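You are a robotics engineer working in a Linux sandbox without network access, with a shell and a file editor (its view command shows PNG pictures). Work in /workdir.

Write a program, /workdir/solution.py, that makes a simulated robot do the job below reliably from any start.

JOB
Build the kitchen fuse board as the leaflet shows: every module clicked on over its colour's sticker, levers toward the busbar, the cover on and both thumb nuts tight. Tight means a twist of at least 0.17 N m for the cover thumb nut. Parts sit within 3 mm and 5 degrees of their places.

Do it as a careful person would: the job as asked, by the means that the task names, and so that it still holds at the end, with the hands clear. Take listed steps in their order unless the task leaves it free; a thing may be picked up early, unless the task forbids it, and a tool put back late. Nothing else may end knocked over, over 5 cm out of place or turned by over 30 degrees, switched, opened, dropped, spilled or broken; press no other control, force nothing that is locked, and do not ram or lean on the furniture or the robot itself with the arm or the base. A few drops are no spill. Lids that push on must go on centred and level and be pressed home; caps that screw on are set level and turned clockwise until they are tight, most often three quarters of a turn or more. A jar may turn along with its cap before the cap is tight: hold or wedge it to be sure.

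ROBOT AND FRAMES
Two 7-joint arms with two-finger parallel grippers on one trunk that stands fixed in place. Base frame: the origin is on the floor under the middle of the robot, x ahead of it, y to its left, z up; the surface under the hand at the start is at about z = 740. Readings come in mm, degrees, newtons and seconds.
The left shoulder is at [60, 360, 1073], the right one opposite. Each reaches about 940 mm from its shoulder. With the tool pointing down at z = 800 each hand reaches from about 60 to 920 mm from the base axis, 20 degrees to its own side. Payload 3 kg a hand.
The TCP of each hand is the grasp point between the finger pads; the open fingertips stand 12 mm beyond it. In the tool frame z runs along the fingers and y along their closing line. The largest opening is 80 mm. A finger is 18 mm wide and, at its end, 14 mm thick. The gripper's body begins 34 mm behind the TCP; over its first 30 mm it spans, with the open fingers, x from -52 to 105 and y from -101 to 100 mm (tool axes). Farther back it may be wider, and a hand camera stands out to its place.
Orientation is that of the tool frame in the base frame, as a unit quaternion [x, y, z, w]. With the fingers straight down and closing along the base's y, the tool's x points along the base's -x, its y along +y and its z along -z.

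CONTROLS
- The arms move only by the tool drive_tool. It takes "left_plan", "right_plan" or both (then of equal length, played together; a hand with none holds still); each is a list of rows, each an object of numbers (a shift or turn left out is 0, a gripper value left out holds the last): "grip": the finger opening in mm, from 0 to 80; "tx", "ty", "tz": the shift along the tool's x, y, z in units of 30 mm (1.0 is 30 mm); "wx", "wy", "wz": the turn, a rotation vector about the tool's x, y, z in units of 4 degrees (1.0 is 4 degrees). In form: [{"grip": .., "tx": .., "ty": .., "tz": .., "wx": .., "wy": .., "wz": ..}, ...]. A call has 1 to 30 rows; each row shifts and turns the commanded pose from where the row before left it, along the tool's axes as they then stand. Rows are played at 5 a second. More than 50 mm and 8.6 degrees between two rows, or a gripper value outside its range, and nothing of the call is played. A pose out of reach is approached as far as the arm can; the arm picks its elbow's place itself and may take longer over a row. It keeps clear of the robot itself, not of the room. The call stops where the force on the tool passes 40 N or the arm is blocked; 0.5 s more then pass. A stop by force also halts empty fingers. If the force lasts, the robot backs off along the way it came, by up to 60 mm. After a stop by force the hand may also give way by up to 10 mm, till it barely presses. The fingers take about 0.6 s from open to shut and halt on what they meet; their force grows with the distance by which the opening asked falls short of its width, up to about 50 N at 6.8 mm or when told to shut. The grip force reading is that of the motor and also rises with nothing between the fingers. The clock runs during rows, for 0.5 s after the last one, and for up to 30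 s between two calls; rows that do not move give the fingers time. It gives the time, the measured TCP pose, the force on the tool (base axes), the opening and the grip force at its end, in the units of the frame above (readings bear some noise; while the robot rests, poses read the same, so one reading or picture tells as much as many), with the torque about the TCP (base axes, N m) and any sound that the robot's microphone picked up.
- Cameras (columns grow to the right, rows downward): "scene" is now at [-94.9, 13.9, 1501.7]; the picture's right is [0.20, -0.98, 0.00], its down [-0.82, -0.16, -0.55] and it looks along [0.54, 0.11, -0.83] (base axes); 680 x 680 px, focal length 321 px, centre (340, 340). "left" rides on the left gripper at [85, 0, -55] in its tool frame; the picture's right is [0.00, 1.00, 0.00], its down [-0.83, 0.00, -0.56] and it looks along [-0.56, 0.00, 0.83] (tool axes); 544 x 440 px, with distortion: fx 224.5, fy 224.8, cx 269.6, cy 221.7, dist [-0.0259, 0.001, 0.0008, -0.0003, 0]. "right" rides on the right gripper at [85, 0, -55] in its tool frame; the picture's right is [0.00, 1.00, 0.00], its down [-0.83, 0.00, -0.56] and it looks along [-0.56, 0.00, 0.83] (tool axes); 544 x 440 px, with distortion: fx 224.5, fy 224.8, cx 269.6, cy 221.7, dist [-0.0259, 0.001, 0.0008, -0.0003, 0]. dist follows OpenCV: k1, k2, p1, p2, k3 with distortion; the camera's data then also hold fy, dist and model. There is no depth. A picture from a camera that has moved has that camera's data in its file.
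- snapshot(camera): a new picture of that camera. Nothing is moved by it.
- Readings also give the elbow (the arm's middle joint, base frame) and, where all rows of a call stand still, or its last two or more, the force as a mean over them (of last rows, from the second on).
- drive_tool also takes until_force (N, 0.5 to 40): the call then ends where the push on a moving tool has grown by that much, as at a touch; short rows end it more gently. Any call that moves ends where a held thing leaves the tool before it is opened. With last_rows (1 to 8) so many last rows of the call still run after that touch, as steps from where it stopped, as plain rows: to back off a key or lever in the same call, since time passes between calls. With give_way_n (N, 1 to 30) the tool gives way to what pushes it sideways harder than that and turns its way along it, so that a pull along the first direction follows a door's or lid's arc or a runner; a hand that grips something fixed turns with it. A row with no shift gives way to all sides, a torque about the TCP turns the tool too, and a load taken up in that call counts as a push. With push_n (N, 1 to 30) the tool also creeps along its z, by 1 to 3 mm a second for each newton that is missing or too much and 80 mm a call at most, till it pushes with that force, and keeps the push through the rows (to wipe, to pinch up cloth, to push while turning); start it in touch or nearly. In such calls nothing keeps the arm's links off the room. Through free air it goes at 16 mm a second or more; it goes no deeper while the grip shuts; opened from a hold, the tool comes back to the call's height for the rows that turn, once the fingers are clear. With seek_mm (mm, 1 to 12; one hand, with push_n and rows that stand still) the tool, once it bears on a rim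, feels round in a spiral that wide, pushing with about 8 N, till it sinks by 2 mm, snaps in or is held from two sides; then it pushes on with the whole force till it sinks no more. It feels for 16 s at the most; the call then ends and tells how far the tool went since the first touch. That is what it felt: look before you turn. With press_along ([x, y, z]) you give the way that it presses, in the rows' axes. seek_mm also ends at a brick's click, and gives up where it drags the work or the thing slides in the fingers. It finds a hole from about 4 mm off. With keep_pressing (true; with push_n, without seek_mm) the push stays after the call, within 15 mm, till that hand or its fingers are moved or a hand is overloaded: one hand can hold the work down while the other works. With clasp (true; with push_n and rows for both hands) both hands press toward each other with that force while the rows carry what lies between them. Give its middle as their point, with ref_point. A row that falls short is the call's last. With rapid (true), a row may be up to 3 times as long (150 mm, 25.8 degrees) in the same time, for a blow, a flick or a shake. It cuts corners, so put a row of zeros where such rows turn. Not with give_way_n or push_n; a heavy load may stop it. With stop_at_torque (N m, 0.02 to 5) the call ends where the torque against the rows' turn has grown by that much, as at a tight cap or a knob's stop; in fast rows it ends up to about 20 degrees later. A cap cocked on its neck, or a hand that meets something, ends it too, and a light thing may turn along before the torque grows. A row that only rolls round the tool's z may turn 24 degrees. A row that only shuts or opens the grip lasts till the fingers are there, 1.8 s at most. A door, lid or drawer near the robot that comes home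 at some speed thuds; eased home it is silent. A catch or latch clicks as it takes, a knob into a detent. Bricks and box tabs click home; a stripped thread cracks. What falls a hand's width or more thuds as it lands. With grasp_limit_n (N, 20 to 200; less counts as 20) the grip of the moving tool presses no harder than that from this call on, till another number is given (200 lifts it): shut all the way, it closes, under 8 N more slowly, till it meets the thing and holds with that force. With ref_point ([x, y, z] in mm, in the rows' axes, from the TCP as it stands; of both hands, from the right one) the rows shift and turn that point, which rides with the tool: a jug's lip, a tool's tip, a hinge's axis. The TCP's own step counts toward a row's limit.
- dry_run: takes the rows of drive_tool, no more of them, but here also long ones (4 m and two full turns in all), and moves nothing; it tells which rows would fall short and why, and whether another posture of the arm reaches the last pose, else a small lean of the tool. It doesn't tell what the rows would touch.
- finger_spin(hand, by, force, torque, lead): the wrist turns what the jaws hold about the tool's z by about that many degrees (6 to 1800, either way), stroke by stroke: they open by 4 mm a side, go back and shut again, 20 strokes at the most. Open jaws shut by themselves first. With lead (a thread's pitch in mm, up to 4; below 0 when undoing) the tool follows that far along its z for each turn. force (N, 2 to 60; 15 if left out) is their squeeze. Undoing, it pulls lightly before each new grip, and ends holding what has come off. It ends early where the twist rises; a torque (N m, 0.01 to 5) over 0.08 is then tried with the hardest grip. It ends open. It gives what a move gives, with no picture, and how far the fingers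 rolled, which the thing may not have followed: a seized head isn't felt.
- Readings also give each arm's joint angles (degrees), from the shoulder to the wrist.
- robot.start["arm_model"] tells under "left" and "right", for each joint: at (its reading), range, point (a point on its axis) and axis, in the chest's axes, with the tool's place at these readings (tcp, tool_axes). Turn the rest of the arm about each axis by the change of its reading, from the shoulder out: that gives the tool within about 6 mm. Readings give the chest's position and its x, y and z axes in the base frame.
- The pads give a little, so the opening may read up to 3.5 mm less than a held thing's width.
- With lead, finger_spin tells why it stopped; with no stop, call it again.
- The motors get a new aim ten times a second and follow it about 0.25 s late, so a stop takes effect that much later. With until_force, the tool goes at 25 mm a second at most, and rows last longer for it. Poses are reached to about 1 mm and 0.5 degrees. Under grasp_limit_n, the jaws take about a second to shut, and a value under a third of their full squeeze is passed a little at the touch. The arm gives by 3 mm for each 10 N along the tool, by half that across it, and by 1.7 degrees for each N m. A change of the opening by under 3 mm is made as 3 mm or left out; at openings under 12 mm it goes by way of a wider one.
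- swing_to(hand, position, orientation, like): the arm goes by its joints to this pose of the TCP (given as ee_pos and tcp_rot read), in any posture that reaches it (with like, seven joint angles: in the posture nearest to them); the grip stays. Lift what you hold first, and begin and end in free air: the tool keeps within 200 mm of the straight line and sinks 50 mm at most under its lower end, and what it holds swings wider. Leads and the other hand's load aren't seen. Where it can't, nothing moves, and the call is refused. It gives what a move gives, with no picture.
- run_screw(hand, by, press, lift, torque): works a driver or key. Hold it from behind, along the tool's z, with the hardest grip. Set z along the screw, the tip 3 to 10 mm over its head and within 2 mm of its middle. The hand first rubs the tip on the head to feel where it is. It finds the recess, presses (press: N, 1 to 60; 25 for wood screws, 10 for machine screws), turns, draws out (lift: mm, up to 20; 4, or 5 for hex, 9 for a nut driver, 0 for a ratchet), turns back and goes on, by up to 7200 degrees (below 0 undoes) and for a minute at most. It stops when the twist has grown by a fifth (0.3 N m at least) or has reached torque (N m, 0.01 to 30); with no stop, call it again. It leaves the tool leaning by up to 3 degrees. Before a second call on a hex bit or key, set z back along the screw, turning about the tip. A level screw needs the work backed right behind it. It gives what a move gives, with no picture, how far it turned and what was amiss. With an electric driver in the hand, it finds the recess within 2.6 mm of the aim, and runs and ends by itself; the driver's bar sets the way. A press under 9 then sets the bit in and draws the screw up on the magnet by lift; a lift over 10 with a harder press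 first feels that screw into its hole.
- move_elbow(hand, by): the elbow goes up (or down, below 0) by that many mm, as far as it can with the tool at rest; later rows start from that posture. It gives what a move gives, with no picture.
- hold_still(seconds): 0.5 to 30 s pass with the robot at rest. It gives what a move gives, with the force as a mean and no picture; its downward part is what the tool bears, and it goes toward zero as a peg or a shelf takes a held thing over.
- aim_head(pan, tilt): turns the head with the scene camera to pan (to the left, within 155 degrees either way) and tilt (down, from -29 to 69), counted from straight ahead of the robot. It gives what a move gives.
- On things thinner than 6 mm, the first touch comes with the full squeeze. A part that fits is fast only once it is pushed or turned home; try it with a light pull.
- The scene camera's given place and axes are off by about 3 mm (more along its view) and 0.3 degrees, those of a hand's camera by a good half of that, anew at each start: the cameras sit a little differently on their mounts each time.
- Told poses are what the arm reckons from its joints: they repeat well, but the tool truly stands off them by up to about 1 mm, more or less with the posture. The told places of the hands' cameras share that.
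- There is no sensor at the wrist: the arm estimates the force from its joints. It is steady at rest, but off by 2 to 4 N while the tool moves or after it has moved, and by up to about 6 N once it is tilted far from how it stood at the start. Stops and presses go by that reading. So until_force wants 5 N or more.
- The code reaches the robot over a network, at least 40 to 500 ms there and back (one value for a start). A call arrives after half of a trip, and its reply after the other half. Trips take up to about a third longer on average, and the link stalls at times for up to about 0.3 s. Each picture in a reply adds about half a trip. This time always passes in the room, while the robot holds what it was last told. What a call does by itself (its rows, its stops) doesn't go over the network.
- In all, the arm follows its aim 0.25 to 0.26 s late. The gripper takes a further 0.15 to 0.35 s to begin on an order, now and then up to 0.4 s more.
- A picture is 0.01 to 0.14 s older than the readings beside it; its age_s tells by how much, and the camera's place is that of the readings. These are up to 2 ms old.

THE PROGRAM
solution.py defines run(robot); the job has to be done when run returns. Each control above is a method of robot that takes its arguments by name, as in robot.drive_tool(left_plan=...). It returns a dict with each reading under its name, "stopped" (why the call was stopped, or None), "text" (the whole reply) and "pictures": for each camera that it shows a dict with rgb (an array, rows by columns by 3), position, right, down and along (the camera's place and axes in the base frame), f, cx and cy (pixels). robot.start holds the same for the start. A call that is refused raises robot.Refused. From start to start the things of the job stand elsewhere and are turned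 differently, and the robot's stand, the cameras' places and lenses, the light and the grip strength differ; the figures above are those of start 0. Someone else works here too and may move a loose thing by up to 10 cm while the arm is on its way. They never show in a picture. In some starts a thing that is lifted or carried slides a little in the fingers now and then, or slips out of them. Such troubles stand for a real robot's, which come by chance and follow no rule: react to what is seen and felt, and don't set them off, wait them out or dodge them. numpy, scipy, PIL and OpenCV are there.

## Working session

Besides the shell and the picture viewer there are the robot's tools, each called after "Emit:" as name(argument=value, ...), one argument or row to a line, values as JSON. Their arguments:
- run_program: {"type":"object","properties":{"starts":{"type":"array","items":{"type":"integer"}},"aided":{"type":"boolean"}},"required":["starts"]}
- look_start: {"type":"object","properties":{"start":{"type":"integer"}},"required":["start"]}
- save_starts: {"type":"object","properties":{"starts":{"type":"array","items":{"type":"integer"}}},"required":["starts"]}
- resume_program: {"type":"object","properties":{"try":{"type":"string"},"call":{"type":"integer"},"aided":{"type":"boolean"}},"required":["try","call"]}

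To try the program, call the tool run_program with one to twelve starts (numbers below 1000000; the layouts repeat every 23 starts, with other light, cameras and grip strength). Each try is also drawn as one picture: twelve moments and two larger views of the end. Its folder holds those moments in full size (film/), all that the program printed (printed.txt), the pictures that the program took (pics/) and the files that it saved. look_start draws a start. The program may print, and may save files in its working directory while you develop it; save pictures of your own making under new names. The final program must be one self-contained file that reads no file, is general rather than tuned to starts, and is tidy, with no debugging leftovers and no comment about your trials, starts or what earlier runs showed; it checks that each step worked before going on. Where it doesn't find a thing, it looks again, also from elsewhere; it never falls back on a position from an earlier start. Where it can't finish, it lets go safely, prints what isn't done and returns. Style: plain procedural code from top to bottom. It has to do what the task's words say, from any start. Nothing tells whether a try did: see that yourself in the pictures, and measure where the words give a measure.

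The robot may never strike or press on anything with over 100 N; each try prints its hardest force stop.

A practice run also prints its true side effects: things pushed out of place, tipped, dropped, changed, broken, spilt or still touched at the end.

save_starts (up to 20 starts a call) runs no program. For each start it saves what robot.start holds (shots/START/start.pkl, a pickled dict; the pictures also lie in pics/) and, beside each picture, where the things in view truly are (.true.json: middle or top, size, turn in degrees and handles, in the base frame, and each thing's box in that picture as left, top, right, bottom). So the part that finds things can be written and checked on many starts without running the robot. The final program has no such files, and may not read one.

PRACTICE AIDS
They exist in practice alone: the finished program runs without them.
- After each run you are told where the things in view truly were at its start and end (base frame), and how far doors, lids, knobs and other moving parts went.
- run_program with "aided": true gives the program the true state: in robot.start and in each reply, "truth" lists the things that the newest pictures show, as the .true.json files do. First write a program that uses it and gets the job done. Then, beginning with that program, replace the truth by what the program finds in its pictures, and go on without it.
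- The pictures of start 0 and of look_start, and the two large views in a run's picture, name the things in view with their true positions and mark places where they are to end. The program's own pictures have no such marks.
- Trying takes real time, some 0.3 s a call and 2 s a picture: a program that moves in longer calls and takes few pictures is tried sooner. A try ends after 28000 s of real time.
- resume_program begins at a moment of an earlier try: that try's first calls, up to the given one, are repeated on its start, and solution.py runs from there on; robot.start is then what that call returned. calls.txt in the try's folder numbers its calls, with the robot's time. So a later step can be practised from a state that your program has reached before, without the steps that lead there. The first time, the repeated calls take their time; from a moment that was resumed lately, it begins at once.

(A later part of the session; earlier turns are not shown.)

```bash
cd /workdir && cat src/35_search.py src/40_arm.py
```

```text
# ---------------------------------------------------------------- finding things

def chroma(image):
    logs = np.log(image.astype(np.float32) + 12)
    return logs[..., ::2] - logs[..., 1:2]


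def ground_grid(low, high, step):
    return np.stack(np.meshgrid(np.arange(low[0], high[0], step), np.arange(low[1], high[1], step), [JOB['table']]), -1)[:, :, 0]


def balance(hand, views):
    """Learns how white and the table look in this hand's camera."""
    ground = ground_grid((220, -250), (900, 250), 6).reshape(-1, 3)
    pixels = np.concatenate([view['image'][tuple(project(view, ground[in_sight(view, ground, [])])[0].astype(int).T[::-1])]
                             for view in views if view['hand'] == hand])
    tints = chroma(pixels)
    level = np.where(pixels.max(1) < 248, pixels.min(1), 0)
    white = np.median(tints[level >= np.percentile(level, 93)], 0)
    table = np.median(tints[np.linalg.norm(tints - white, axis=1) > 0.12], 0)
    for _ in range(3):
        table = tints[np.linalg.norm(tints - table, axis=1) < 0.07].mean(0)
    JOB['tints'][hand] = white, table - white


def memberships(view):
    """For each pixel, how much it looks like each of COLOURS (0 to 255)."""
    if 'colours' not in view:
        white, table = JOB['tints'][view['hand']]
        image = cv2.GaussianBlur(view['image'], (0, 0), 0.6)
        tint, level = chroma(image) - white, image.max(2).astype(np.float32)
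        strength = np.linalg.norm(tint, axis=2)

        def like(hue, least, most, width):
            hue = np.float32(hue)
            share = np.clip(tint @ hue / (hue @ hue), least, most)
            return np.exp(-0.5 * ((tint - share[..., None] * hue) ** 2).sum(2) / width ** 2)

        tabletop, plain = like(table, 0.75, 1.6, 0.07), like(table, -0.2, 0.1, 0.075)
        level /= np.median(level[tabletop > 0.5]) if (tabletop > 0.5).mean() > 0.03 else 0.6 * np.median(level)
        layers = [tabletop * (1 - plain) * np.clip(level * 8 - 0.8, 0, 1), plain * np.clip(level * 2 - 0.7, 0, 1),
                  plain * np.clip(level * 4 - 0.8, 0, 1) * np.clip(2.6 - level, 0.4, 1),
                  like(table, -0.4, 0.2, 0.14) * np.clip(2.0 - level * 2, 0.15, 1)]
        layers += [like(HUES[name], 0.4, 1.5, 0.04 + 0.16 * strength) * np.clip(strength * 8 - 0.8, 0, 1) * (1 - tabletop)
                   for name in COLOURS[4:]]
        view['colours'] = (255 * np.dstack(layers)).astype(np.uint8)
    return view['colours']


def open_pixels(view):
    """For each pixel the cosine of its ray against straight down, and 0 where the hand is in the way."""
    rows, columns = np.indices(view['image'].shape[:2])
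    rays = np.dstack([(columns - view['centre'][0]) / view['focal'], (rows - view['centre'][1]) / view['focal'], 0 * rows + 1])
    steep = np.clip(-rays @ view['camera'][2, :3] / np.linalg.norm(rays, axis=2), 0, 1).astype(np.float32)
    steep[BODY_ROW:] = 0
    for box in grown(finger_boxes(view['gap']), 1.5):
        outline = project(view, apply(view['tool'], corners(box)))[0]
        cv2.fillConvexPoly(steep, cv2.convexHull(outline.astype(np.int32)), 0)
    return steep


def plane_picture(view, image, low, size, step, height):
    """The image as it falls on a level grid at that height over the table."""
    to_camera = np.linalg.inv(view['camera'])[:3] @ np.array([[step, 0, low[0]], [0, step, low[1]], [0, 0, JOB['table'] + height], [0, 0, 1]])
    lens = np.array([[view['focal'], 0, view['centre'][0]], [0, view['focal'], view['centre'][1]], [0, 0, 1]])
    return cv2.warpPerspective(image, lens @ to_camera, size, flags=cv2.INTER_LINEAR | cv2.WARP_INVERSE_MAP)


def colour_volume(views, low, high):
    """How well the views agree on each colour, at each place over a patch of the table."""
    size = tuple(int(n) for n in np.ceil((np.array(high) - low) / CELL))
    layered = []
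    for view in views:
        weight = open_pixels(view) ** 4
        stack = (np.dstack([memberships(view), np.full(weight.shape, 255, np.uint8)]) * weight[..., None]).astype(np.uint8)
        layered.append([np.ascontiguousarray(stack[..., k:k + 4]) for k in (0, 4, 8)])
    volume = np.zeros((LAYERS, size[1], size[0], len(COLOURS)), np.uint8)
    for layer in range(LAYERS):
        total = np.zeros((size[1], size[0], 12), np.uint16)
        for view, images in zip(views, layered):
            total += np.dstack([plane_picture(view, image, low, size, CELL, layer * LAYER) for image in images])
        volume[layer] = total[..., :-1] * (255 / (total[..., -1:] + np.float32(8)))
    return {'values': volume, 'low': np.array(low, float)}


def resting(kind, turn):
    """The pose of a thing that is turned so and rests on the plane z = 0, with its middle over the origin."""
    pose = frame(turn=turn) @ frame(-MODELS[kind]['middle'])
    return raised(pose, -apply(pose, MODELS[kind]['boxes'].reshape(-1, 3))[:, 2].min())


def template(kind, turn):
    """Points on a resting thing's top with their colours, and points just beside it that must not have those colours."""
    model = MODELS[kind]
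    if turn not in model.setdefault('templates', {}):
        pose, half = resting(kind, turn), int(model['radius']) + 10
        heights, paints = np.zeros((2, 2 * half, 2 * half), np.uint8)
        boxes = np.sort(apply(pose, model['boxes']), 1)
        for index in np.argsort(boxes[:, 1, 2], kind='stable'):
            (x0, y0), (x1, y1) = np.round(boxes[index, :, :2] + half).astype(int)
            heights[y0:y1, x0:x1], paints[y0:y1, x0:x1] = round(boxes[index, 1, 2]), model['colours'][index]
        points, colours, weights, anchor = [], [], [], None
        for paint in sorted(set(paints.ravel()) - {0}, key=lambda c: (c > 3, (paints == c).sum() if c > 3 else -int(c))):
            mask = (paints == paint).astype(np.uint8)
            depth = cv2.distanceTransform(mask, cv2.DIST_L2, 3)
            tops = cv2.dilate(heights * mask, np.ones((11, 11), np.uint8))
            beside = (tops > 0) & (cv2.dilate(mask, np.ones((5, 5), np.uint8)) == 0) & (heights <= tops + 1)
            for area, levels, sign in ((depth >= min(1.9, depth.max()), heights, 1.0), (beside, tops, -0.7)):
                rows, columns = np.nonzero(area)
                count = int(np.clip(mask.sum() ** 0.5, 6, 40))
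                chosen = np.random.default_rng(0).permutation(len(rows))[:count]
                points += [(columns[k] + 0.5 - half, rows[k] + 0.5 - half, levels[rows[k], columns[k]]) for k in chosen]
                colours += [paint] * len(chosen)
                weights += [sign * count ** -0.4] * len(chosen)
            if anchor is None or paint > 3 and depth.max() > 2.9:
                row, column = np.unravel_index(depth.argmax(), depth.shape)
                anchor = np.array([column + 0.5 - half, row + 0.5 - half, 0]), int(round(heights[row, column] / LAYER)), paint
        rows, columns = np.nonzero(abs(cv2.distanceTransform((paints == 0).astype(np.uint8), cv2.DIST_L2, 3) - 7) < 1)
        chosen = np.random.default_rng(0).permutation(len(rows))[:16]
        points += [(columns[k] + 0.5 - half, rows[k] + 0.5 - half, min(8, heights.max())) for k in chosen]
        colours += [0] * len(chosen)
        weights = np.float32(weights + [0.4 * np.clip(weights, 0, None).sum() / len(chosen)] * len(chosen))
        model['templates'][turn] = (np.array(points) - anchor[0], np.array(colours), weights / weights.clip(0).sum() / 255,
                                    frame(-anchor[0]) @ pose, anchor[1:])
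    return model['templates'][turn]


def proposals(volume, kind, turn, allowed, count):
    """The best places for a thing resting that way."""
    points, colours, weights, pose, (layer, paint) = template(kind, turn)
    values = volume['values']
    likeness = (values[min(layer, LAYERS - 1), :, :, paint] * allowed).ravel()
    cells = np.argsort(-likeness.astype(int), kind='stable')[:6000 if paint <= 3 else 1500]
    cells = cells[likeness[cells] > 25].astype(np.int32)
    rows, columns = np.divmod(cells, values.shape[2])
    period = 360 if turn not in UPRIGHT else 1 if kind == 'nut' else 180 if kind in TWO_WAY else 360
    yaws = np.arange(0, period, min(10, 220 / MODELS[kind]['radius']))
    scores = np.zeros((len(yaws), len(cells)), np.float32)
    for k, yaw in enumerate(yaws):
        x, y, z = np.round(apply(flat(0, 0, 0, yaw), points) / [CELL, CELL, LAYER]).astype(np.int32).T
        offsets = (((np.minimum(z, LAYERS - 1) * values.shape[1] + y) * values.shape[2] + x) * len(COLOURS) + colours).astype(np.int32)
        scores[k] = values.take(cells[:, None] * len(COLOURS) + offsets, mode='clip') @ weights
    found = []
    while len(found) < count and scores.size and scores.max() > 0.1:
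        k, cell = np.unravel_index(scores.argmax(), scores.shape)
        x, y = volume['low'] + CELL * np.array([columns[cell], rows[cell]])
        found.append({'kind': kind, 'pose': flat(x, y, JOB['table'], yaws[k]) @ pose, 'match': float(scores[k, cell])})
        scores[np.ix_(abs(wrap(yaws - yaws[k])) < 35, np.hypot(rows - rows[cell], columns - columns[cell]) < 6)] = 0
    return found


def colour_match(thing, views, others):
    """How well the faces that the views show have the model's colours (0 to 1)."""
    model = MODELS[thing['kind']]
    points, normals = apply(thing['pose'], model['faces'][::3]), model['normals'][::3] @ thing['pose'][:3, :3].T
    sums, areas = np.zeros((2, len(COLOURS)))
    for view in views:
        rays = view['camera'][:3, 3] - points
        facing = (normals * rays).sum(1) / np.linalg.norm(rays, axis=1)
        seen = np.flatnonzero(facing > 0.2)
        seen = seen[in_sight(view, points[seen], [thing, *others])]
        columns, rows = np.round(project(view, points[seen])[0]).astype(int).T
        paints = model['paints'][::3][seen]
        shaded = np.where(paints == 1, 2, paints)
        likeness = np.maximum(memberships(view)[rows, columns, paints], memberships(view)[rows, columns, shaded]) / 255
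        np.add.at(sums, paints, likeness * facing[seen])
        np.add.at(areas, paints, facing[seen])
    return (sums / (areas + 1e-9)) @ areas ** 0.4 / ((areas ** 0.4).sum() + 1e-9)


def centre_of(thing):
    return apply(thing['pose'], [MODELS[thing['kind']]['middle']])[0]


def nearby(point, things, distance):
    return [thing for thing in things if np.linalg.norm(centre_of(thing) - point) < distance + MODELS[thing['kind']]['radius']]


def overlaps(thing, others):
    for other in nearby(centre_of(thing), others, MODELS[thing['kind']]['radius']):
        for one, two in ((thing, other), (other, thing)):
            model = MODELS[one['kind']]
            points = apply(np.linalg.inv(two['pose']) @ one['pose'], (model['faces'] - 2.5 * model['normals'])[::5])
            bounds = MODELS[two['kind']]['boxes']
            if (holder(points, grown(np.array([[bounds[:, 0].min(0), bounds[:, 1].max(0)]]), -1.0)) >= 0).mean() > 0.08:
                return True
    return False


def best_views(views, thing, count):
    points = apply(thing['pose'], MODELS[thing['kind']]['edges'][::12])
    merit = [in_sight(view, points, []).mean() / np.linalg.norm(view['camera'][:3, 3] - centre_of(thing)) ** 2 for view in views]
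    return [views[k] for k in np.argsort(merit)[::-1][:count]]


def ways_to_rest(kind):
    if kind in ('case', 'cover'):
        return UPRIGHT
    if kind == 'busbar':
        return UPRIGHT + ENDS
    if kind in ('grommet', 'end stop', 'white module', 'earth bar', 'neutral bar'):
        return UPRIGHT + SIDES[:1]
    if kind == 'nut':
        return UPRIGHT
    return UPRIGHT + SIDES


def candidates(volume, views, kind, others, allowed, count):
    """Places where a thing of that kind may be, fitted and rated."""
    tried = []
    for turn in ways_to_rest(kind):
        tried += [thing for thing in proposals(volume, kind, turn, allowed, 3 * count + 3) if not overlaps(thing, others)][:2 * count + 1]
    fitted = []
    for thing in tried:
        if thing['match'] > 0.35 * max(other['match'] for other in tried):
            chosen, around = best_views(views, thing, 5), nearby(centre_of(thing), others, 120)
            thing = fit(thing, chosen, np.array([3, 3, 0.3, 0.05, 0.05, 5]), around)
            thing['colour'] = colour_match(thing, chosen, around)
            usual = 0.85 if kind == 'busbar' and thing['pose'][2, 2] < 0.5 else 1.0
            fitted.append(dict(thing, merit=usual * thing['match'] ** 0.5 * thing['colour'] * thing['sharpness']))
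    return fitted


def search(volume, views, kinds, others, allowed):
    """One thing for each of the kinds, as far as they are seen, apart from each other and from the others."""
    found = []
    for group in SEARCH_ORDER:
        wanted, free = [kind for kind in kinds if kind in group], allowed.astype(np.uint8)
        for other in [*others, *found]:
            outline = (apply(other['pose'], MODELS[other['kind']]['edges'])[:, :2] - volume['low']) / CELL
            cv2.fillConvexPoly(free, cv2.convexHull(np.round(outline).astype(np.int32)), 0)
        fitted = [thing for kind in dict.fromkeys(wanted)
                  for thing in candidates(volume, views, kind, [*others, *found], free, wanted.count(kind))]
        JOB.setdefault('debug', []).extend(fitted)  #dev
        for thing in sorted(fitted, key=lambda thing: -thing['merit']):
            if thing['kind'] in wanted and thing['merit'] > LEAST_MERIT and not overlaps(thing, [*others, *found]):
                wanted.remove(thing['kind'])
                found.append(thing)
    return found


def table_outline(volume):
    """The cells of the volume's grid that lie over the table."""
    top = cv2.morphologyEx((volume['values'][0, :, :, 0] > 128).astype(np.uint8), cv2.MORPH_OPEN, np.ones((7, 7), np.uint8))
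    _, labels, stats, _ = cv2.connectedComponentsWithStats(top)
    large = np.flatnonzero(stats[1:, 4] > 0.1 * stats[1:, 4].max()) + 1
    return cv2.fillConvexPoly(np.zeros_like(top), cv2.convexHull(cv2.findNonZero(np.isin(labels, large).astype(np.uint8))), 1)

# ---------------------------------------------------------------- arm kinematics

def forward(hand, joints):
    """Tool poses, joint axes and joint places for an array of joint readings."""
    model = JOB['arms'][hand]
    pose = np.tile(JOB['chest'], (len(joints), 1, 1))
    axes, places = [], []
    for k in range(7):
        axis, point = np.array(model['axis'][k]), np.array(model['point'][k])
        axes.append(pose[:, :3, :3] @ axis)
        places.append(pose[:, :3, :3] @ point + pose[:, :3, 3])
        step = np.tile(np.eye(4), (len(joints), 1, 1))
        turn = np.outer(joints[:, k] - model['at'][k], axis / np.linalg.norm(axis))
        step[:, :3, :3] = Rotation.from_rotvec(turn, degrees=True).as_matrix()
        step[:, :3, 3] = point - step[:, :3, :3] @ point
        pose = pose @ step
    tool = np.eye(4)
    tool[:3, :3], tool[:3, 3] = np.array(model['tool_axes']).T, model['tcp']
    return pose @ tool, np.stack(axes, 1), np.stack(places, 1)


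def bearing(hand, tool):
    offset = tool[..., :2, 3] - [SHOULDER[0], SIDE[hand] * SHOULDER[1]]
    return np.degrees(np.arctan2(offset[..., 1], offset[..., 0]))


def inverse(hand, tools):
    """Elbow-up joint angles for an array of tool poses, and how easy each is (degrees to spare, below 0: out of reach)."""
    low, high = np.array(JOB['arms'][hand]['range']).T
    low, high = np.maximum(low, EASY_LOW), np.minimum(high, EASY_HIGH)
    azimuth, yaw = bearing(hand, tools), yaw_pitch(tools)[0]
    joints = np.tile([0.0, 25, 0, 105, 0, 50, 0], (len(tools), 1))
    joints[:, 0] = -SIDE[hand] * azimuth
    middle = (low[6] + high[6]) / 2
    joints[:, 6] = middle + wrap(SIDE[hand] * (yaw - azimuth) - middle)
    for _ in range(25):
        pose, axes, places = forward(hand, joints)
        miss = np.c_[(tools[:, :3, 3] - pose[:, :3, 3]) / 300,
                     np.radians(rotation_vector(tools[:, :3, :3] @ np.swapaxes(pose[:, :3, :3], 1, 2)))]
        jacobian = np.concatenate([np.cross(axes, pose[:, None, :3, 3] - places) / 300, axes], 2)
        jacobian[:, 2] = 0
        normal = np.swapaxes(jacobian, 1, 2) @ jacobian + 0.002 * np.eye(6)
        step = np.degrees(jacobian @ np.linalg.solve(normal, miss[..., None]))[..., 0]
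        joints = np.clip(joints + step * np.minimum(1, 20 / (abs(step).max(1, keepdims=True) + 1e-9)), low, high)
    spare = np.minimum(joints - low, high - joints).min(1)
    return joints, np.where(np.linalg.norm(miss, axis=1) < 0.005, spare, -1.0)


# ---------------------------------------------------------------- moving

def call(control, **arguments):
    JOB['reply'] = getattr(JOB['robot'], control)(**arguments)
    log_call(control, arguments)  #dev
    return JOB['reply']


def tool_now(hand):
    pose = frame(JOB['reply'][hand + '_ee_pos'])
    pose[:3, :3] = Rotation.from_quat(JOB['reply'][hand + '_tcp_rot']).as_matrix()
    return pose


def joints_now(hand):
    return np.array(JOB['reply'][hand + '_joint angles'])


def opening(hand):
    return JOB['reply'][hand + '_opening']


def rows_through(poses):
    rows = []
    for here, there in zip(poses, poses[1:]):
        step = np.linalg.inv(here) @ there
        values = np.r_[step[:3, 3] / 30, rotation_vector(step) / 4]
        rows.append(dict(zip(('tx', 'ty', 'tz', 'wx', 'wy', 'wz'), map(float, values))))
    return rows


def line(start, end, step=45.0, roll=None):
    """Poses along a straight line; roll is the turn about the vertical, where it is not the shortest."""
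    if roll is None:
        roll = wrap(yaw_pitch(end)[0] - yaw_pitch(start)[0])
    rest = rotation_vector(np.linalg.inv(flat(0, 0, 0, roll) @ start) @ end)
    shift = end[:3, 3] - start[:3, 3]
    count = int(max(1, np.ceil(np.linalg.norm(shift) / step), np.ceil(np.hypot(roll, np.linalg.norm(rest)) / 8.0)))
    poses = []
    for share in np.linspace(0, 1, count + 1):
        pose = flat(0, 0, 0, roll * share) @ start @ frame(turn=rest * share)
        pose[:3, 3] = start[:3, 3] + shift * share
        poses.append(pose)
    return poses


def drive(hand, poses, grip=None, **options):
    """Plays a path; True if it ran to its end."""
    rows = rows_through(poses)
    if grip is not None:
        rows[0]['grip'] = float(grip)
    for first in range(0, len(rows), 30):
        reply = call('drive_tool', **{hand + '_plan': rows[first:first + 30]}, **options)
        if reply['stopped'] or 'out of reach' in reply['text']:
            return False
    return True


def move(hand, goal, step=45.0, **options):
    return drive(hand, line(tool_now(hand), goal, step), **options)


def set_grip(hand, width, **options):
    call('drive_tool', **{hand + '_plan': [{'grip': float(width)}]}, **options)


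def settle(hand, goal):
    """Aims at the goal again until the tool stands there."""
    for _ in range(4):
        if not move(hand, goal):
            return False
        if np.linalg.norm(tool_now(hand)[:3, 3] - goal[:3, 3]) < 0.35:
            break
    return True


def swing(hand, goal, joints):
    quaternion = Rotation.from_matrix(goal[:3, :3]).as_quat()
    try:
        reply = call('swing_to', hand=hand, position=goal[:3, 3].tolist(), orientation=quaternion.tolist(), like=joints.tolist())
    except JOB['robot'].Refused as refusal:
        note('swing refused', refusal)  #dev
        return False
    return not reply['stopped']


def line_to(hand, goal):
    """Poses along a straight line to the goal, turning the way that keeps the wrist within its range."""
    start, joints = tool_now(hand), inverse(hand, goal[None])[0][0]
    expected = SIDE[hand] * (joints[6] - joints_now(hand)[6]) + bearing(hand, goal) - bearing(hand, start)
    return line(start, goal, roll=expected + wrap(yaw_pitch(goal)[0] - yaw_pitch(start)[0] - expected))


def move_both(goals):
    rows = {hand: rows_through(line_to(hand, goal)) for hand, goal in goals.items()}
    count = max(map(len, rows.values())) + 1
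    rows = {hand: part + [{}] * (count - len(part)) for hand, part in rows.items()}
    for first in range(0, count, 30):
        call('drive_tool', **{hand + '_plan': part[first:first + 30] for hand, part in rows.items()})
```

```bash
cd /workdir && cat src/50_obstacles.py src/60_plan.py
```

```text
# ---------------------------------------------------------------- what stands in the way

def footprint(thing, low, step):
    outline = (apply(thing['pose'], MODELS[thing['kind']]['edges'])[:, :2] - low) / step
    return cv2.convexHull(np.round(outline).astype(np.int32))


def top_of(thing):
    return apply(thing['pose'], MODELS[thing['kind']]['edges'])[:, 2].max() - JOB['table']


def strangers(views, things, over_table):
    """Top points of all else that stands on the table: what no view sees past, apart from the known things."""
    step, low = 2 * CELL, np.array(AREA[0])
    over_table = over_table[::2, ::2]
    floors = []
    for view in views:
        floor = np.where(memberships(view)[..., 0] > 110, 1, 0).astype(np.uint8)
        floor = np.where(cv2.erode(floor, np.ones((2, 2), np.uint8)) > 0, 255, 0).astype(np.uint8)
        for thing in sorted(things, key=top_of):
            pixels, depth = project(view, apply(thing['pose'], corners(grown(MODELS[thing['kind']]['boxes'], 2))))
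            if depth.min() > 30:
                shape = np.zeros_like(floor)
                for box in pixels.reshape(-1, 8, 2):
                    cv2.fillConvexPoly(shape, cv2.convexHull(box.astype(np.int32)), int(255 - top_of(thing)))
                floor = np.maximum(floor, shape)
        floors.append(floor * (open_pixels(view) > 0))
    heights = np.full(over_table.shape, TALLEST, np.float32)
    for height in range(TALLEST - 10, -1, -10):
        votes = sum((plane_picture(view, floor, low, heights.shape[::-1], step, height) >= max(255 - height, 150)).astype(int)
                    for view, floor in zip(views, floors))
        heights[votes >= 2] = height
    known = np.zeros(heights.shape, np.uint8)
    for thing in sorted(things, key=top_of):
        cv2.fillConvexPoly(known, footprint(thing, low, step), int(top_of(thing)) + 20)
    heights[(heights <= cv2.dilate(known, np.ones((9, 9), np.uint8))) | (cv2.erode(over_table, np.ones((5, 5), np.uint8)) == 0)] = 0
    heights = cv2.dilate(cv2.morphologyEx(heights, cv2.MORPH_OPEN, np.ones((3, 3), np.uint8)), np.ones((2, 2), np.uint8))
    rows, columns = np.nonzero(heights)
    return np.c_[low[0] + columns * step, low[1] + rows * step, JOB['table'] + heights[rows, columns]]


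def top_points(thing):
    model = MODELS[thing['kind']]
    return apply(thing['pose'], np.concatenate([model['edges'], model['faces'][model['normals'] @ thing['pose'][2, :3] > 0.5]]))


def others_than(thing):
    return [other for other in JOB['things'] if other['number'] != thing['number']]


def obstacles(things):
    """Points that stand for columns down to the table."""
    return np.concatenate([JOB['strangers'], *map(top_points, things)])


def clearance(pose, boxes, points, most=MARGINS[0]):
    """By how much the boxes, let down from above to that pose, miss the points."""
    extent = apply(pose, corners(grown(boxes, most)))
    low, high = extent.min(0), extent.max(0)
    points = points[(points[:, 2] > low[2]) & (points[:, 0] > low[0]) & (points[:, 0] < high[0])]
    local = apply(np.linalg.inv(pose), points[(points[:, 1] > low[1]) & (points[:, 1] < high[1])])
    for margin in MARGINS:
        if margin <= most:
            local = local[crosses(local, -pose[2, :3], grown(boxes, margin), 1000)]
            if not len(local):
                return margin
    return 0


def over_table(pose, boxes):
    return apply(pose, corners(boxes))[:, 2].min() - JOB['table']


def hand_clearance(tool, gap, points):
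    body = clearance(tool, body_boxes(), points)
    return min(body, clearance(tool, finger_boxes(gap), points)) if body > 0.6 else 0


def arm_clearance(hand, joints, points):
    """By how much wrist and forearm, as a chain of balls, miss the table and the points."""
    tool, axes, places = (part[0] for part in forward(hand, joints[None]))
    elbow, wrist = places[3], places[5]
    balls = [(tool[:3, 3] - 200 * tool[:3, 2], 58), (wrist + 70 * axes[5], 58), (wrist - 70 * axes[5], 58), (wrist, 62)]
    balls += [(wrist + share * (elbow - wrist), 85) for share in (0.3, 0.55, 0.8, 1.0)]
    least = np.inf
    for centre, radius in balls:
        near = points[points[:, 2] > centre[2] - radius - 30] - centre
        near[:, 2] = np.minimum(near[:, 2], 0)
        least = min(least, centre[2] - JOB['table'] - radius, np.linalg.norm(near, axis=1).min(initial=np.inf) - radius)
    return least


def free_spots(points, radius):
    """Open places on the table, the roomiest first."""
    low = np.array(AREA[0])
    free = JOB['over table'].copy()
    cells = np.round((points[:, :2] - low) / CELL).astype(int)
    cells = cells[((cells >= 0) & (cells < free.shape[::-1])).all(1)]
    inland = cv2.distanceTransform(np.pad(free, 1), cv2.DIST_L2, 5)[1:-1, 1:-1] * CELL
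    free[:] = 1
    free[cells[:, 1], cells[:, 0]] = 0
    room = np.minimum(cv2.distanceTransform(free, cv2.DIST_L2, 5) * CELL, 130) * (inland > radius + 25)
    rows, columns = np.indices(room.shape)
    x, y = low[0] + columns * CELL, low[1] + rows * CELL
    worth = np.where((room > radius + 12) & (x < 820), room - 0.15 * np.hypot(x - 480, y) + 100, 0)
    spots = []
    while len(spots) < 12 and worth.max() > 0:
        best = np.unravel_index(worth.argmax(), worth.shape)
        spots.append((x[best], y[best], room[best]))
        worth[np.hypot(x - x[best], y - y[best]) < 60] = 0
    return spots

# ---------------------------------------------------------------- choosing hands and grasps
# A grasp is the tool's pose in the frame of the thing. A site is a block with the axis across which the fingers close.

def sites(kind):
    if kind.endswith('module'):
        half = MODELS[kind]['boxes'][0, 1, 0]
        return [(block(half, 22.5, (48, 66)), 1), (block(half, 22.5, (20, 66)), 0), (block(half, (-3, 17), (6, 66)), 2)]
    if kind.endswith(' bar'):
        return [(block(4, 24, (22, 31)), 1), (block(7, 27, (0, 22)), 1), (block(7, 12, (0, 22)), 0)]
    return {'end stop': [(block(4.5, 24, (6, 38)), 1), (block(4.5, 12, (6, 38)), 0)],
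            'grommet': [(block(6, 15, (0, 23)), 0), (block(6, 15, (0, 23)), 1)],
            'busbar': [(block(about(-1, 11), (-3.65, 12.25), (18, 27)), 1), (block(10, 3.75, (0, 27)), 2)],
            'nut': [(block(12, 3, (3, 16)), 0), (block(3, 12, (3, 16)), 1)],
            'cover': [(block(9, (23, 80), (24, 28)), 1), (block(9, (-80, -23), (24, 28)), 1)]}[kind]


def own_grasps(kind, turn):
    """For a thing resting that way: groups of like grasps that miss the table and the thing itself, the best first."""
    cache = MODELS[kind].setdefault('grasps', {})
    if turn not in cache:
        pose = raised(resting(kind, turn), JOB['table'])
        own, cache[turn] = top_points({'kind': kind, 'pose': pose}), []
        pad = np.stack(np.meshgrid(np.arange(-8.0, 9, 2), [0], np.arange(-4.5, 11, 2)), -1).reshape(-1, 3)
        for number, ((box, _), axis) in enumerate(sites(kind)):
            if abs(pose[2, axis]) > 0.5:
                continue
            site, width = np.sort(apply(pose, box), 0), box[1, axis] - box[0, axis]
            heading = np.degrees(np.arctan2(-pose[0, axis], pose[1, axis]))
            for yaw in (heading, heading + 180):
                for pitch in (0, 15, -15, 30, -30) if turn in UPRIGHT else (0, 25, -25, -30, -35, 50, 55):
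                    group = []
                    for offset in (0, 2, -2, 4, -4, 6, -6, 8, -8, 10, -10):
                        for rise in (-8, -4.5, -1.5, 1.5, 3.5, 5.5, 8):
                            at = np.append(site.mean(0)[:2] + offset * flat(0, 0, 0, yaw)[:2, 0], site[1, 2] + rise)
                            tool = hand_pose(at, yaw, pitch)
                            touch = apply(tool, pad)
                            area = 4.0 * ((touch > site[0]) & (touch < site[1])).all(1).sum()
                            if area >= 28 and over_table(tool, finger_boxes(0)) > 2.3 and over_table(tool, body_boxes()) > 3:
                                worth = 10 * min(1, area / 130) ** 0.5 - 0.2 * abs(offset) - 0.05 * abs(rise) - 0.05 * abs(pitch)
                                group.append((worth - number, tool))
                    group = [{'worth': worth, 'grasp': np.linalg.inv(pose) @ tool, 'width': width, 'site': number}
                             for worth, tool in sorted(group, key=lambda entry: -entry[0])
                             if clearance(tool, np.concatenate([finger_boxes(width + 5), body_boxes()]), own, 0.6)]
                    if group:
                        cache[turn].append(group)
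    return cache[turn]


def turn_of(thing):
    """The way of resting that is nearest to the thing's pose."""
    return max(UPRIGHT + SIDES + ENDS + TOP, key=lambda turn: frame(turn=turn)[2, :3] @ thing['pose'][2, :3])


def reach(hand, tools, points):
    """For each tool pose the degrees that the arm has to spare there and just above; below 0 where it cannot go."""
    joints, spare = inverse(hand, np.concatenate([tools, raised(tools, 90)]))
    spare = spare.reshape(2, -1).min(0)
    return np.array([s if s > 2 and arm_clearance(hand, q, points) > 4 else -1 for q, s in zip(joints, spare)])


def opening_for(tool, width, points):
    """The finger opening that leaves most room on both sides of the fingers, and that room."""
    best = 0, 0
    for slack in (7, 4.5, 3):
        room = min(slack, hand_clearance(tool, width + 2 * slack, points))
        best = max(best, (room, width + 2 * slack))
        if room == slack:
            break
    return best


def seat_room(kind, seat, hold, points):
    """The clearance of the hand where it lets go of the thing in the case."""
    tool = raised(JOB['case']['pose'] @ seat, LET_GO.get(kind, 0)) @ hold['grasp']
    if abs(tool[2, 1]) > 0.3 or abs(yaw_pitch(tool)[1]) > 38:
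        return 0
    return hand_clearance(tool, hold['width'] + RELEASE, points)


def best_of(group, rate):
    """The grasp of a group with the highest worth once rate (0 to 6, or None) is added."""
    best = None
    for hold in group:
        if best and hold['worth'] + 6 <= best['worth']:
            break
        rated = rate(hold)
        if rated and (not best or rated['worth'] > best['worth']):
            best = rated
    return best


def takeable(thing, hold, points):
    room, gap = opening_for(thing['pose'] @ hold['grasp'], hold['width'], points)
    return dict(hold, gap=gap, worth=hold['worth'] + 0.6 * min(room, 5)) if room >= 1.5 else None


def with_hands(thing, holds, points):
    """The holds once for each hand that reaches both the thing and the hold's goal, if it has one."""
    options = []
    for hand in SIDE if holds else ():
        spare = reach(hand, np.array([thing['pose'] @ hold['grasp'] for hold in holds]), points)
        if 'goal' in holds[0]:
            spare = np.minimum(spare, reach(hand, np.array([hold['goal'] @ hold['grasp'] for hold in holds]), points))
        options += [dict(hold, hand=hand, worth=hold['worth'] + 0.15 * min(s, 25) + 0.5 * (hand == JOB['hand']))
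                    for hold, s in zip(holds, spare) if s > 0]
    return sorted(options, key=lambda option: -option['worth'])


def direct_plan(thing, seats, points):
    """One grasp that takes the thing and puts it into the case."""
    if turn_of(thing) not in UPRIGHT:
        return None
    holds = []
    for seat in seats:
        def rate(hold):
            room = seat_room(thing['kind'], seat, hold, points)
            hold = room and takeable(thing, hold, points)
            return hold and dict(hold, seat=seat, goal=JOB['case']['pose'] @ seat, worth=hold['worth'] + 1.2 * min(room, 2.5))
        holds += [best_of(group, rate) for group in own_grasps(thing['kind'], UPRIGHT[0]) if group[0]['site'] < FINAL_SITES.get(thing['kind'], 1)]
    options = with_hands(thing, [hold for hold in holds if hold], points)
    return options[0] if options else None


def set_downs(thing, turns, points):
    """Ways to take the thing and stand it on an open place, turned one of those ways; the best first."""
    kind, goals = thing['kind'], []
    spots = free_spots(points, MODELS[kind]['radius'] * (0.7 if kind == 'cover' else 1))
    for turn in turns:
        rest = raised(resting(kind, turn), JOB['table'])

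        def rate(hold):
            tool = rest @ hold['grasp']
            spare = min(over_table(tool, finger_boxes(0)) + 2, over_table(tool, body_boxes()))
            if abs(tool[2, 1]) < 0.1 and spare > 3.5 and -46 < yaw_pitch(tool)[1] < 61:
                hold = takeable(thing, hold, points)
                return hold and dict(hold, worth=hold['worth'] + 0.3 * min(spare, 10))
            return None
        holds = [best_of(group, rate) for group in own_grasps(kind, turn_of(thing))]
        for hold in with_hands(thing, [hold for hold in holds if hold], points)[:5]:
            places = [(flat(x, y, 0, yaw) @ rest, room) for x, y, room in spots for yaw in range(0, 360, 30)]
            if places:
                spare = inverse(hold['hand'], np.array([place for place, _ in places]) @ hold['grasp'])[1]
                goals += [dict(hold, goal=place, worth=hold['worth'] + 0.15 * min(s, 30) + 0.04 * room)
                          for (place, room), s in zip(places, spare) if s > 5]
    for option in sorted(goals, key=lambda goal: -goal['worth'])[:400]:
        tool = option['goal'] @ option['grasp']
        if (hand_clearance(tool, option['gap'], points) >= 7 and reach(option['hand'], tool[None], points)[0] > 0
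                and clearance(option['goal'], MODELS[kind]['boxes'], points) >= 12):
            yield option


def plan(thing, seats, moves):
    """The first of so many moves that bring the thing into the case, or None."""
    points = obstacles(others_than(thing))
    if moves == 1:
        return direct_plan(thing, seats, points)
    turns = UPRIGHT if moves == 2 else [turn for turn in SIDES + ENDS if turn == turn_of(thing) or turn_of(thing) not in SIDES]
    for _, option in zip(range(10), set_downs(thing, turns, points)):
        if plan(dict(thing, pose=option['goal']), seats, moves - 1):
            return option
    return None


def steps():
    """The leaflet's order: each kind with the poses, in the case, that it may take there."""
    order = [('grommet', x, 78.5, 7, 90) for x in (-52, 0, 52)]
    order += [('busbar', *BUSBAR, 3, 0), ('neutral bar', *SOCKETS['neutral bar'], 3, 90), ('earth bar', *SOCKETS['earth bar'], 3, 90)]
    order += [(colour + ' module', x, 0, 6, 0) for colour, x, _ in RAIL]
    order += [('end stop', x, 0, 6, 0) for x in (-104, 104)] + [('cover', 0, 0, 30, 0)] + [('nut', x, y, 58, 0) for x, y in STUDS]
    return [(kind, [flat(x, y, z, yaw + turn) for turn in (range(0, 360, 45) if kind == 'nut' else (0, 180) if kind in TWO_WAY else (0,))])
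            for kind, x, y, z, yaw in order]
```

```bash
cd /workdir && cat src/70_survey.py src/80_handle.py src/90_run.py exp/dev.py exp/e9.py
```

```text
# ---------------------------------------------------------------- looking round and getting about

def look(hand):
    picture = JOB['robot'].snapshot(camera=hand)['pictures'][hand]
    JOB['calls'] += 1  #dev
    return make_view(picture, hand, JOB['reply'][hand + '_ee_pos'], opening(hand))


def standing():
    """All known things but the one in the hand."""
    return others_than(JOB['load']) if JOB['load'] else JOB['things']


def way_is_clear(hand, start, end, points):
    """Whether hand, arm and load miss everything while the joints go from start to end."""
    joints, load = np.linspace(start, end, int(abs(end - start).max() / 4) + 2), JOB['load']
    for angles, tool in zip(joints, raised(forward(hand, joints)[0], -10)):
        if load:
            pose, boxes = tool @ np.linalg.inv(load['grasp']), MODELS[load['kind']]['boxes']
            if over_table(pose, boxes) < 12 or clearance(pose, boxes, points) < 12:
                return False
        if over_table(tool, body_boxes()) < 30 or hand_clearance(tool, opening(hand), points) < 12 or arm_clearance(hand, angles, points) < 0:
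            return False
    return True


def travel(hand, goal):
    """Up as far as needed, across, and down to the goal; True if the tool got there."""
    points, lifts = obstacles(standing()), np.arange(0, 361, 30)
    ends, end_spare = inverse(hand, np.array([raised(goal, lift) for lift in lifts]))
    for _ in range(4):
        here = tool_now(hand)
        starts, start_spare = inverse(hand, np.array([raised(here, lift) for lift in lifts]))
        starts[0], start_spare[0] = joints_now(hand), 1
        pairs = sorted(((a, b) for a in np.flatnonzero(start_spare > 0) for b in np.flatnonzero(end_spare > 0)), key=sum)
        highest = pairs[-1] if pairs else (0, 0)
        first, last = next((pair for pair in pairs if way_is_clear(hand, starts[pair[0]], ends[pair[1]], points)), highest)
        note('travel', hand, goal[:3, 3], np.round(yaw_pitch(goal)), 'lifts', lifts[first], lifts[last], 'HIGHEST' if (first, last) == highest else '')  #dev
        if first == 0:
            break
        move(hand, raised(here, lifts[first]))
    above = raised(goal, lifts[last])
    if not swing(hand, above, ends[last]) and not drive(hand, line_to(hand, above)):
        return False
    return move(hand, goal)


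def park(hand):
    goal = hand_pose((PARK[0], SIDE[hand] * PARK[1], PARK[2]), 0)
    if np.linalg.norm(tool_now(hand)[:3, 3] - goal[:3, 3]) > 30:
        travel(hand, goal)


def use(hand):
    """Gets the other arm out of the way."""
    park('left' if hand == 'right' else 'right')
    JOB['hand'] = hand


def survey_poses(x, y, yaw, pitch):
    return {hand: hand_pose((x, y - 400 * (hand == 'right'), SURVEY_HEIGHT), yaw, pitch) for hand in SIDE}


def survey_pictures():
    """Pictures of the whole table from both hands."""
    if JOB['things']:
        for hand in sorted(SIDE, key=lambda hand: hand != JOB['hand']):
            travel(hand, survey_poses(*SURVEY[0])[hand])
    else:
        move_both({hand: raised(tool_now(hand), max(0, SURVEY_HEIGHT - tool_now(hand)[2, 3])) for hand in SIDE})
    call('drive_tool', left_plan=[{'grip': 80.0}], right_plan=[{'grip': 80.0}])
    views = []
    for station in SURVEY:
        move_both(survey_poses(*station))
        views += [look(hand) for hand in SIDE]
    return views


def learn_cameras(views):
    for hand in SIDE:
        own = [view for view in views if view['hand'] == hand]
        JOB['mounts'][hand] = frame(np.median([calibrate(view) for view in own], 0)) @ JOB['mounts'][hand]
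        for view in own:
            view['camera'] = view['tool'] @ JOB['mounts'][hand]
        balance(hand, views)


def survey():
    """Finds the case, the parts that are still to go in, and all else that is in the way."""
    views = survey_pictures()
    if not JOB['tints']:
        learn_cameras(views)
    volume = colour_volume(views, *AREA)
    JOB['over table'] = table_outline(volume)
    found = search(volume, views, ['case'] + [kind for kind, _ in JOB['to do']], [], JOB['over table'])
    JOB['things'] = [dict(thing, number=number) for number, thing in enumerate(found)]
    JOB['case'] = next((thing for thing in JOB['things'] if thing['kind'] == 'case'), None)
    JOB['strangers'] = strangers(views, found, JOB['over table'])
    log_survey()  #dev

# ---------------------------------------------------------------- taking, carrying and setting down

def level(thing):
    """The thing's pose without the small errors of height and tilt that one picture leaves."""
    rest = resting(thing['kind'], turn_of(thing))
    turn = thing['pose'] @ np.linalg.inv(rest)
    return flat(*centre_of(thing)[:2], JOB['table'], np.degrees(np.arctan2(turn[1, 0], turn[0, 0]))) @ rest


def seen_again(thing, views):
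    """Corrects the thing's pose from the views; False if it is not there."""
    around = nearby(centre_of(thing), others_than(thing), 200)
    fitted = fit(thing, views, np.array([3, 3, 0.5, 0.1, 0.1, 5]), around, blurs=(5, 3, 2, 1.5, 1, 0.7, 0.7))
    colour = colour_match(fitted, views, around)
    log_fit('seen', views[-1], thing, fitted, around, colour)  #dev
    if fitted['sharpness'] * colour < 0.1:
        return False
    thing['pose'] = level(fitted)
    return True


def take(thing, option):
    """Looks at the thing from close by and grips it; True if it is in the hand."""
    hand, grasp = option['hand'], option['grasp']
    use(hand)
    set_grip(hand, option['gap'])
    if not travel(hand, raised(thing['pose'] @ grasp, 90)) or not seen_again(thing, [look(hand)]):
        return False
    if not settle(hand, raised(thing['pose'] @ grasp, 28)) or not seen_again(thing, [look(hand)]):
        return False
    goal = thing['pose'] @ grasp
    if move(hand, raised(goal, 22)) and move(hand, goal, step=8, until_force=9) and settle(hand, goal):
        set_grip(hand, 0)
        note('gripped', opening(hand), 'of', option['width'], 'force', JOB['reply'][hand + '_grasp_force'])  #dev
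        if -4.5 < opening(hand) - option['width'] < 2:
            JOB['load'] = dict(thing, grasp=grasp, width=opening(hand))
            return True
        set_grip(hand, option['gap'])
    move(hand, raised(tool_now(hand), 60))
    return False


def held():
    """The load where the hand has it now."""
    return dict(JOB['load'], pose=tool_now(JOB['hand']) @ np.linalg.inv(JOB['load']['grasp']))


def still_held():
    return abs(opening(JOB['hand']) - JOB['load']['width']) < 2.5


def see_load(view):
    """Corrects where the load sits between the fingers; False if it is gone."""
    load = JOB['load']
    start = dict(load, pose=view['tool'] @ np.linalg.inv(load['grasp']))
    fitted = fit(start, [view], np.array([2, 0.4, 2, 0.4, 3, 0.4]), blurs=(5, 3, 2, 1.5, 1, 0.7, 0.7), axes=view['tool'][:3, :3])
    log_fit('load', view, start, fitted, [], colour_match(fitted, [view], []))  #dev
    load['grasp'] = np.linalg.inv(fitted['pose']) @ view['tool']
    return still_held()


def let_go(gap):
    """Opens the fingers and notes where the load is left."""
    for thing in JOB['things']:
        if thing['number'] == JOB['load']['number']:
            thing['pose'] = level(held())
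    set_grip(JOB['hand'], gap)
    JOB['load'] = None


def set_down(option):
    """Stands the load on an open place; True if it got there."""
    hand = JOB['hand']
    if not travel(hand, raised(option['goal'] @ JOB['load']['grasp'], 30)) or not see_load(look(hand)):
        return False
    goal = option['goal'] @ JOB['load']['grasp']
    move(hand, raised(goal, 6))
    move(hand, raised(goal, -1.5), step=2, until_force=6)
    note('set down', tool_now(hand)[:3, 3] - goal[:3, 3], JOB['reply'][hand + '_contact_force'])  #dev
    let_go(option['gap'])
    return move(hand, raised(tool_now(hand), 40))


# ---------------------------------------------------------------- putting things into the case

def see_case(view):
    """The case's pose as this picture shows it, or None."""
    case, around = JOB['case'], [held()] if JOB['load'] else []
    around += nearby(centre_of(case), [thing for thing in standing() if thing is not case], 200)
    fitted = fit(case, [view], np.array([3, 3, 0.8, 0.15, 0.15, 2]), around, blurs=(4, 3, 2, 1.5, 1, 0.7, 0.7))
    log_fit('case', view, case, fitted, around, colour_match(fitted, [view], around))  #dev
    if fitted['sharpness'] < 0.2:
        return None
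    case['pose'] = level(fitted)
    return fitted['pose']


def line_up(seat):
    """Brings the load, by sight, to that pose in the case; gives the case's pose, or None."""
    hand = JOB['hand']
    for _ in range(3):
        view = look(hand)
        case = see_case(view) if see_load(view) else None
        if case is None:
            return None
        goal = case @ seat @ JOB['load']['grasp']
        miss = np.linalg.norm(goal[:3, 3] - tool_now(hand)[:3, 3])
        note('line up miss', goal[:3, 3] - tool_now(hand)[:3, 3])  #dev
        if not settle(hand, goal):
            return None
        if miss < 2.5:
            break
    return case


def aside(kind, seat):
    """By how much a thing keeps away from its neighbours on its way down to the rail."""
    on_rail = kind.endswith('module') or kind == 'end stop'
    return frame((-3 if seat[0, 3] < -100 else 3, 1.5, 0) if on_rail else (0, 0, 0))


def insert(seat):
    """Puts the load into its seat and presses it home."""
    hand, kind = JOB['hand'], JOB['load']['kind']
    entry = ENTRY.get(kind, 6)
    if not travel(hand, JOB['case']['pose'] @ aside(kind, seat) @ raised(seat, 85) @ JOB['load']['grasp']):
        return False
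    view = look(hand)
    case = see_case(view) if see_load(view) else None
    if case is None or not settle(hand, case @ aside(kind, seat) @ raised(seat, 80) @ JOB['load']['grasp']):
        return False
    move(hand, case @ aside(kind, seat) @ raised(seat, entry + 3) @ JOB['load']['grasp'], step=8, until_force=9)
    case = line_up(raised(seat, entry + 3))
    if case is None:
        return False
    goal = case @ seat @ JOB['load']['grasp']
    return experiment(hand, kind, seat, case, goal)  #dev

# ---------------------------------------------------------------- the job

def begin(robot):
    start = robot.start
    chest = frame(start['chest position'])
    chest[:3, :3] = np.array(start['chest axes']).T
    mount = frame(CAMERA_AT, (0, CAMERA_LEAN, 0)) @ frame(turn=(0, 0, 90))
    JOB.update({'robot': robot, 'reply': start, 'arms': start['arm_model'], 'chest': chest, 'mounts': dict.fromkeys(SIDE, mount),
                'tints': {}, 'table': 740.0, 'things': [], 'load': None, 'hand': 'left', 'to do': steps()})
    for kind, blocks in kind_blocks().items():
        build_model(kind, blocks)


def next_move(kind, seats):
    """A thing of that kind and the move that brings it nearer to its seat, or None."""
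    for moves in (1, 2, 3):
        options = [(thing, plan(thing, seats, moves)) for thing in JOB['things'] if thing['kind'] == kind]
        options = [entry for entry in options if entry[1]]
        if options:
            return max(options, key=lambda entry: entry[1]['worth'])
    return None


def install(kind, seats):
    for _ in range(6):
        choice = next_move(kind, seats)
        log_choice(kind, choice)  #dev
        if not choice or not take(*choice):
            survey()
            continue
        thing, option = choice
        if 'seat' not in option:
            if not set_down(option):
                return False
        elif insert(option['seat']):
            JOB['things'] = others_than(thing)
            add_to_case(kind, option['seat'])
            return True
        else:
            return False
    return False


def run(robot):
    if not resumed(robot):  #dev
        begin(robot)
        survey()
    while JOB['to do']:
        checkpoint()  #dev
        if not install(*JOB['to do'][0]):
            break
        JOB['to do'].pop(0)
    print('left to do', [kind for kind, _ in JOB['to do']])

import json, pickle, time, os
np.set_printoptions(precision=1, suppress=True, linewidth=250)
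JOB['calls'] = 0
LOG = open('log.txt', 'w') if os.environ.get('OFFLINE') is None else None
RESUME = None
def note(*a):
    s = '[%d %.0fs] ' % (JOB['calls'], JOB.get('reply', {}).get('t', 0)) + ' '.join(str(x) for x in a)
    if LOG: LOG.write(s + '\n'); LOG.flush()
    else: print(s)
def extra():
    r = JOB['reply']
    return [l[:260] for l in r['text'].split('\n') if l and not l.startswith(('left_', 'right_', 'chest', 'head', 't:', 'left joints', 'right joints', 'stops so far'))]
def log_call(control, arguments):
    JOB['calls'] += 1
    ex = extra()
    if ex: note('   !', control, {k: v for k, v in arguments.items() if k in ('until_force', 'push_n', 'seek_mm')}, ex)
def shot(name, view, things, others=()):
    s = 2
    im = cv2.resize((255 * (view['image'][:400] / 255) ** .75).astype(np.uint8), None, fx=s, fy=s, interpolation=cv2.INTER_CUBIC)
    for k, t in enumerate(things):
        P = apply(t['pose'], MODELS[t['kind']]['edges'])
        for q in (project(view, P[showing_edges(view, t, others)])[0] + .5) * s - .5:
            cv2.circle(im, (int(q[0] * 16), int(q[1] * 16)), 10, ((255, 0, 0), (0, 255, 255))[k % 2], -1, cv2.LINE_AA, 4)
    cv2.imwrite('v%04d_%s.jpg' % (JOB['calls'], name), im[:, :, ::-1])
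def log_fit(tag, view, start, fitted, around, colour):
    ax = view['tool'][:3, :3] if tag == 'load' else np.eye(3)
    note('  fit', tag, start['kind'], 'shift', (centre_of(fitted) - centre_of(start)) @ ax, 'turn', rotation_vector(fitted['pose'] @ np.linalg.inv(start['pose'])) @ ax,
         'sharp %.2f colour %.2f n %d' % (fitted['sharpness'], colour, fitted['samples']), 'doubt', np.round(fitted['doubt'], 2).tolist())
    cv2.imwrite('i%04d.png' % JOB['calls'], view['image'][:, :, ::-1])
    with open('fits.pkl', 'ab') as f:
        pickle.dump({'call': JOB['calls'], 'tag': tag, 'kind': start['kind'], 'start': start['pose'], 'pose': fitted['pose'], 'left': len(JOB['to do']),
                     'view': {k: view[k] for k in ('focal', 'centre', 'hand', 'gap', 'tool', 'camera')}, 'around': [{'kind': t['kind'], 'pose': t['pose']} for t in around]}, f)
def log_survey():
    JOB.pop('debug', None)
    note('survey:', '; '.join('%s %s %s %.2f' % (t['kind'], centre_of(t)[:2].round().astype(int), 'up' if turn_of(t) in UPRIGHT else turn_of(t), t['merit']) for t in JOB['things']))
    missing = [k for k, _ in JOB['to do']]
    for t in JOB['things']:
        if t['kind'] in missing: missing.remove(t['kind'])
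    print('survey at call', JOB['calls'], 'missing', missing)
def log_choice(kind, choice):
    if not choice: note('=== ', kind, 'NO PLAN'); print(kind, 'NO PLAN'); return
    th, o = choice; a = yaw_pitch(th['pose'] @ o['grasp']); b = yaw_pitch(o['goal'] @ o['grasp'])
    note('=== ', kind, centre_of(th), '%s site %d %s y%d p%d > y%d p%d slack %d worth %.0f' % (o['hand'], o['site'], o['grasp'][:3, 3].round(1), *np.round(a), *np.round(b), o['gap'] - o['width'], o['worth']), 'SEAT' if 'seat' in o else 'to %s' % o['goal'][:2, 3])
def checkpoint():
    state = {k: v for k, v in JOB.items() if k not in ('robot', 'reply')}
    pickle.dump(state, open('state%04d.pkl' % JOB['calls'], 'wb'))
    note('checkpoint', JOB['to do'][0][0] if JOB['to do'] else '', 'cpu %.0f' % time.process_time())
def resumed(robot):
    if RESUME is None: return False
    import base64, zlib
    JOB.update(pickle.loads(zlib.decompress(base64.b64decode(RESUME))), robot=robot, reply=robot.start)
    for kind, blocks in kind_blocks().items(): build_model(kind, blocks)
    done = steps()[:len(steps()) - len(JOB['to do'])]
    for kind, seats in done: add_to_case(kind, seats[0])
    JOB['to do'] = steps()[len(done):]
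    return True
def rep(tag, goal=None):
    h = JOB['hand']; r = JOB['reply']; t = tool_now(h); C = JOB['case']['pose'][:3, :3]
    note('##', tag, 'off', (t[:3, 3] - goal[:3, 3]) @ C, 'turn', rotation_vector(t @ np.linalg.inv(goal)) @ C, 'F', np.array(r[h + '_contact_force']) @ C, 'T', np.round(np.array(r[h + '_wrist_torque']) @ C, 2).tolist(), 'op', r[h + '_opening'])
def nudge(hand, d, **kw):
    t = tool_now(hand); return drive(hand, [t, frame(d) @ t], **kw)
def curve(hand, goal, most=36, step=.8):
    call('hold_still', seconds=.5); F0 = np.array(JOB['reply'][hand + '_contact_force']); lat = np.zeros(2)
    for i in range(45):
        if not nudge(hand, (*lat, -step)): break
        F = np.array(JOB['reply'][hand + '_contact_force']) - F0
        rep('step %d lat %s' % (i, lat), goal)
        lat = np.clip(F[:2] * .1, -1, 1) * (np.linalg.norm(F[:2]) > 1.5)
        if F[2] > most: break
def after(hand, kind, seat, goal):
    view = look(hand); g = JOB['load']['grasp']; see_load(view); c = see_case(view)
    if c is not None:
        e = np.linalg.inv(c) @ held()['pose']; note('   in case', e[:3, 3] - seat[:3, 3], rotation_vector(e @ np.linalg.inv(seat)))
    nudge(hand, (0, 0, 6)); rep('unload', goal)
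    width = JOB['load']['width']
    let_go(width + 6); rep('open', goal)
    move(hand, raised(tool_now(hand), 45))
    check(hand, kind, seat)
def check(hand, kind, seat):
    view = look(hand); c = see_case(view)
    if c is not None:
        st = {'kind': kind, 'pose': c @ seat}
        f = fit(st, [view], np.array([2, 2, 2, 2, 2, 2.]), [JOB['case']]); log_fit('after', view, st, f, [JOB['case']], 0)
        e = np.linalg.inv(c) @ f['pose']; note('   seated', e[:3, 3] - seat[:3, 3], rotation_vector(e @ np.linalg.inv(seat)))
def experiment(hand, kind, seat, case, goal):
    rep('above', goal)
    curve(hand, goal)
    after(hand, kind, seat, goal)
    return True
def run(robot):
    resumed(robot)
    hand = JOB['hand']; seat = steps()[3][1][0]
    top = JOB['case']['pose'] @ seat @ hand_pose((0, 0, 27 + 12), 180)
    set_grip(hand, 0); settle(hand, raised(top, 12)); settle(hand, raised(top, 5)); curve(hand, top); move(hand, raised(top, 45)); set_grip(hand, 40); check(hand, 'busbar', seat)
    for kind, seats in steps():
        if kind in ('dark module', 'purple module'): install(kind, seats)
```

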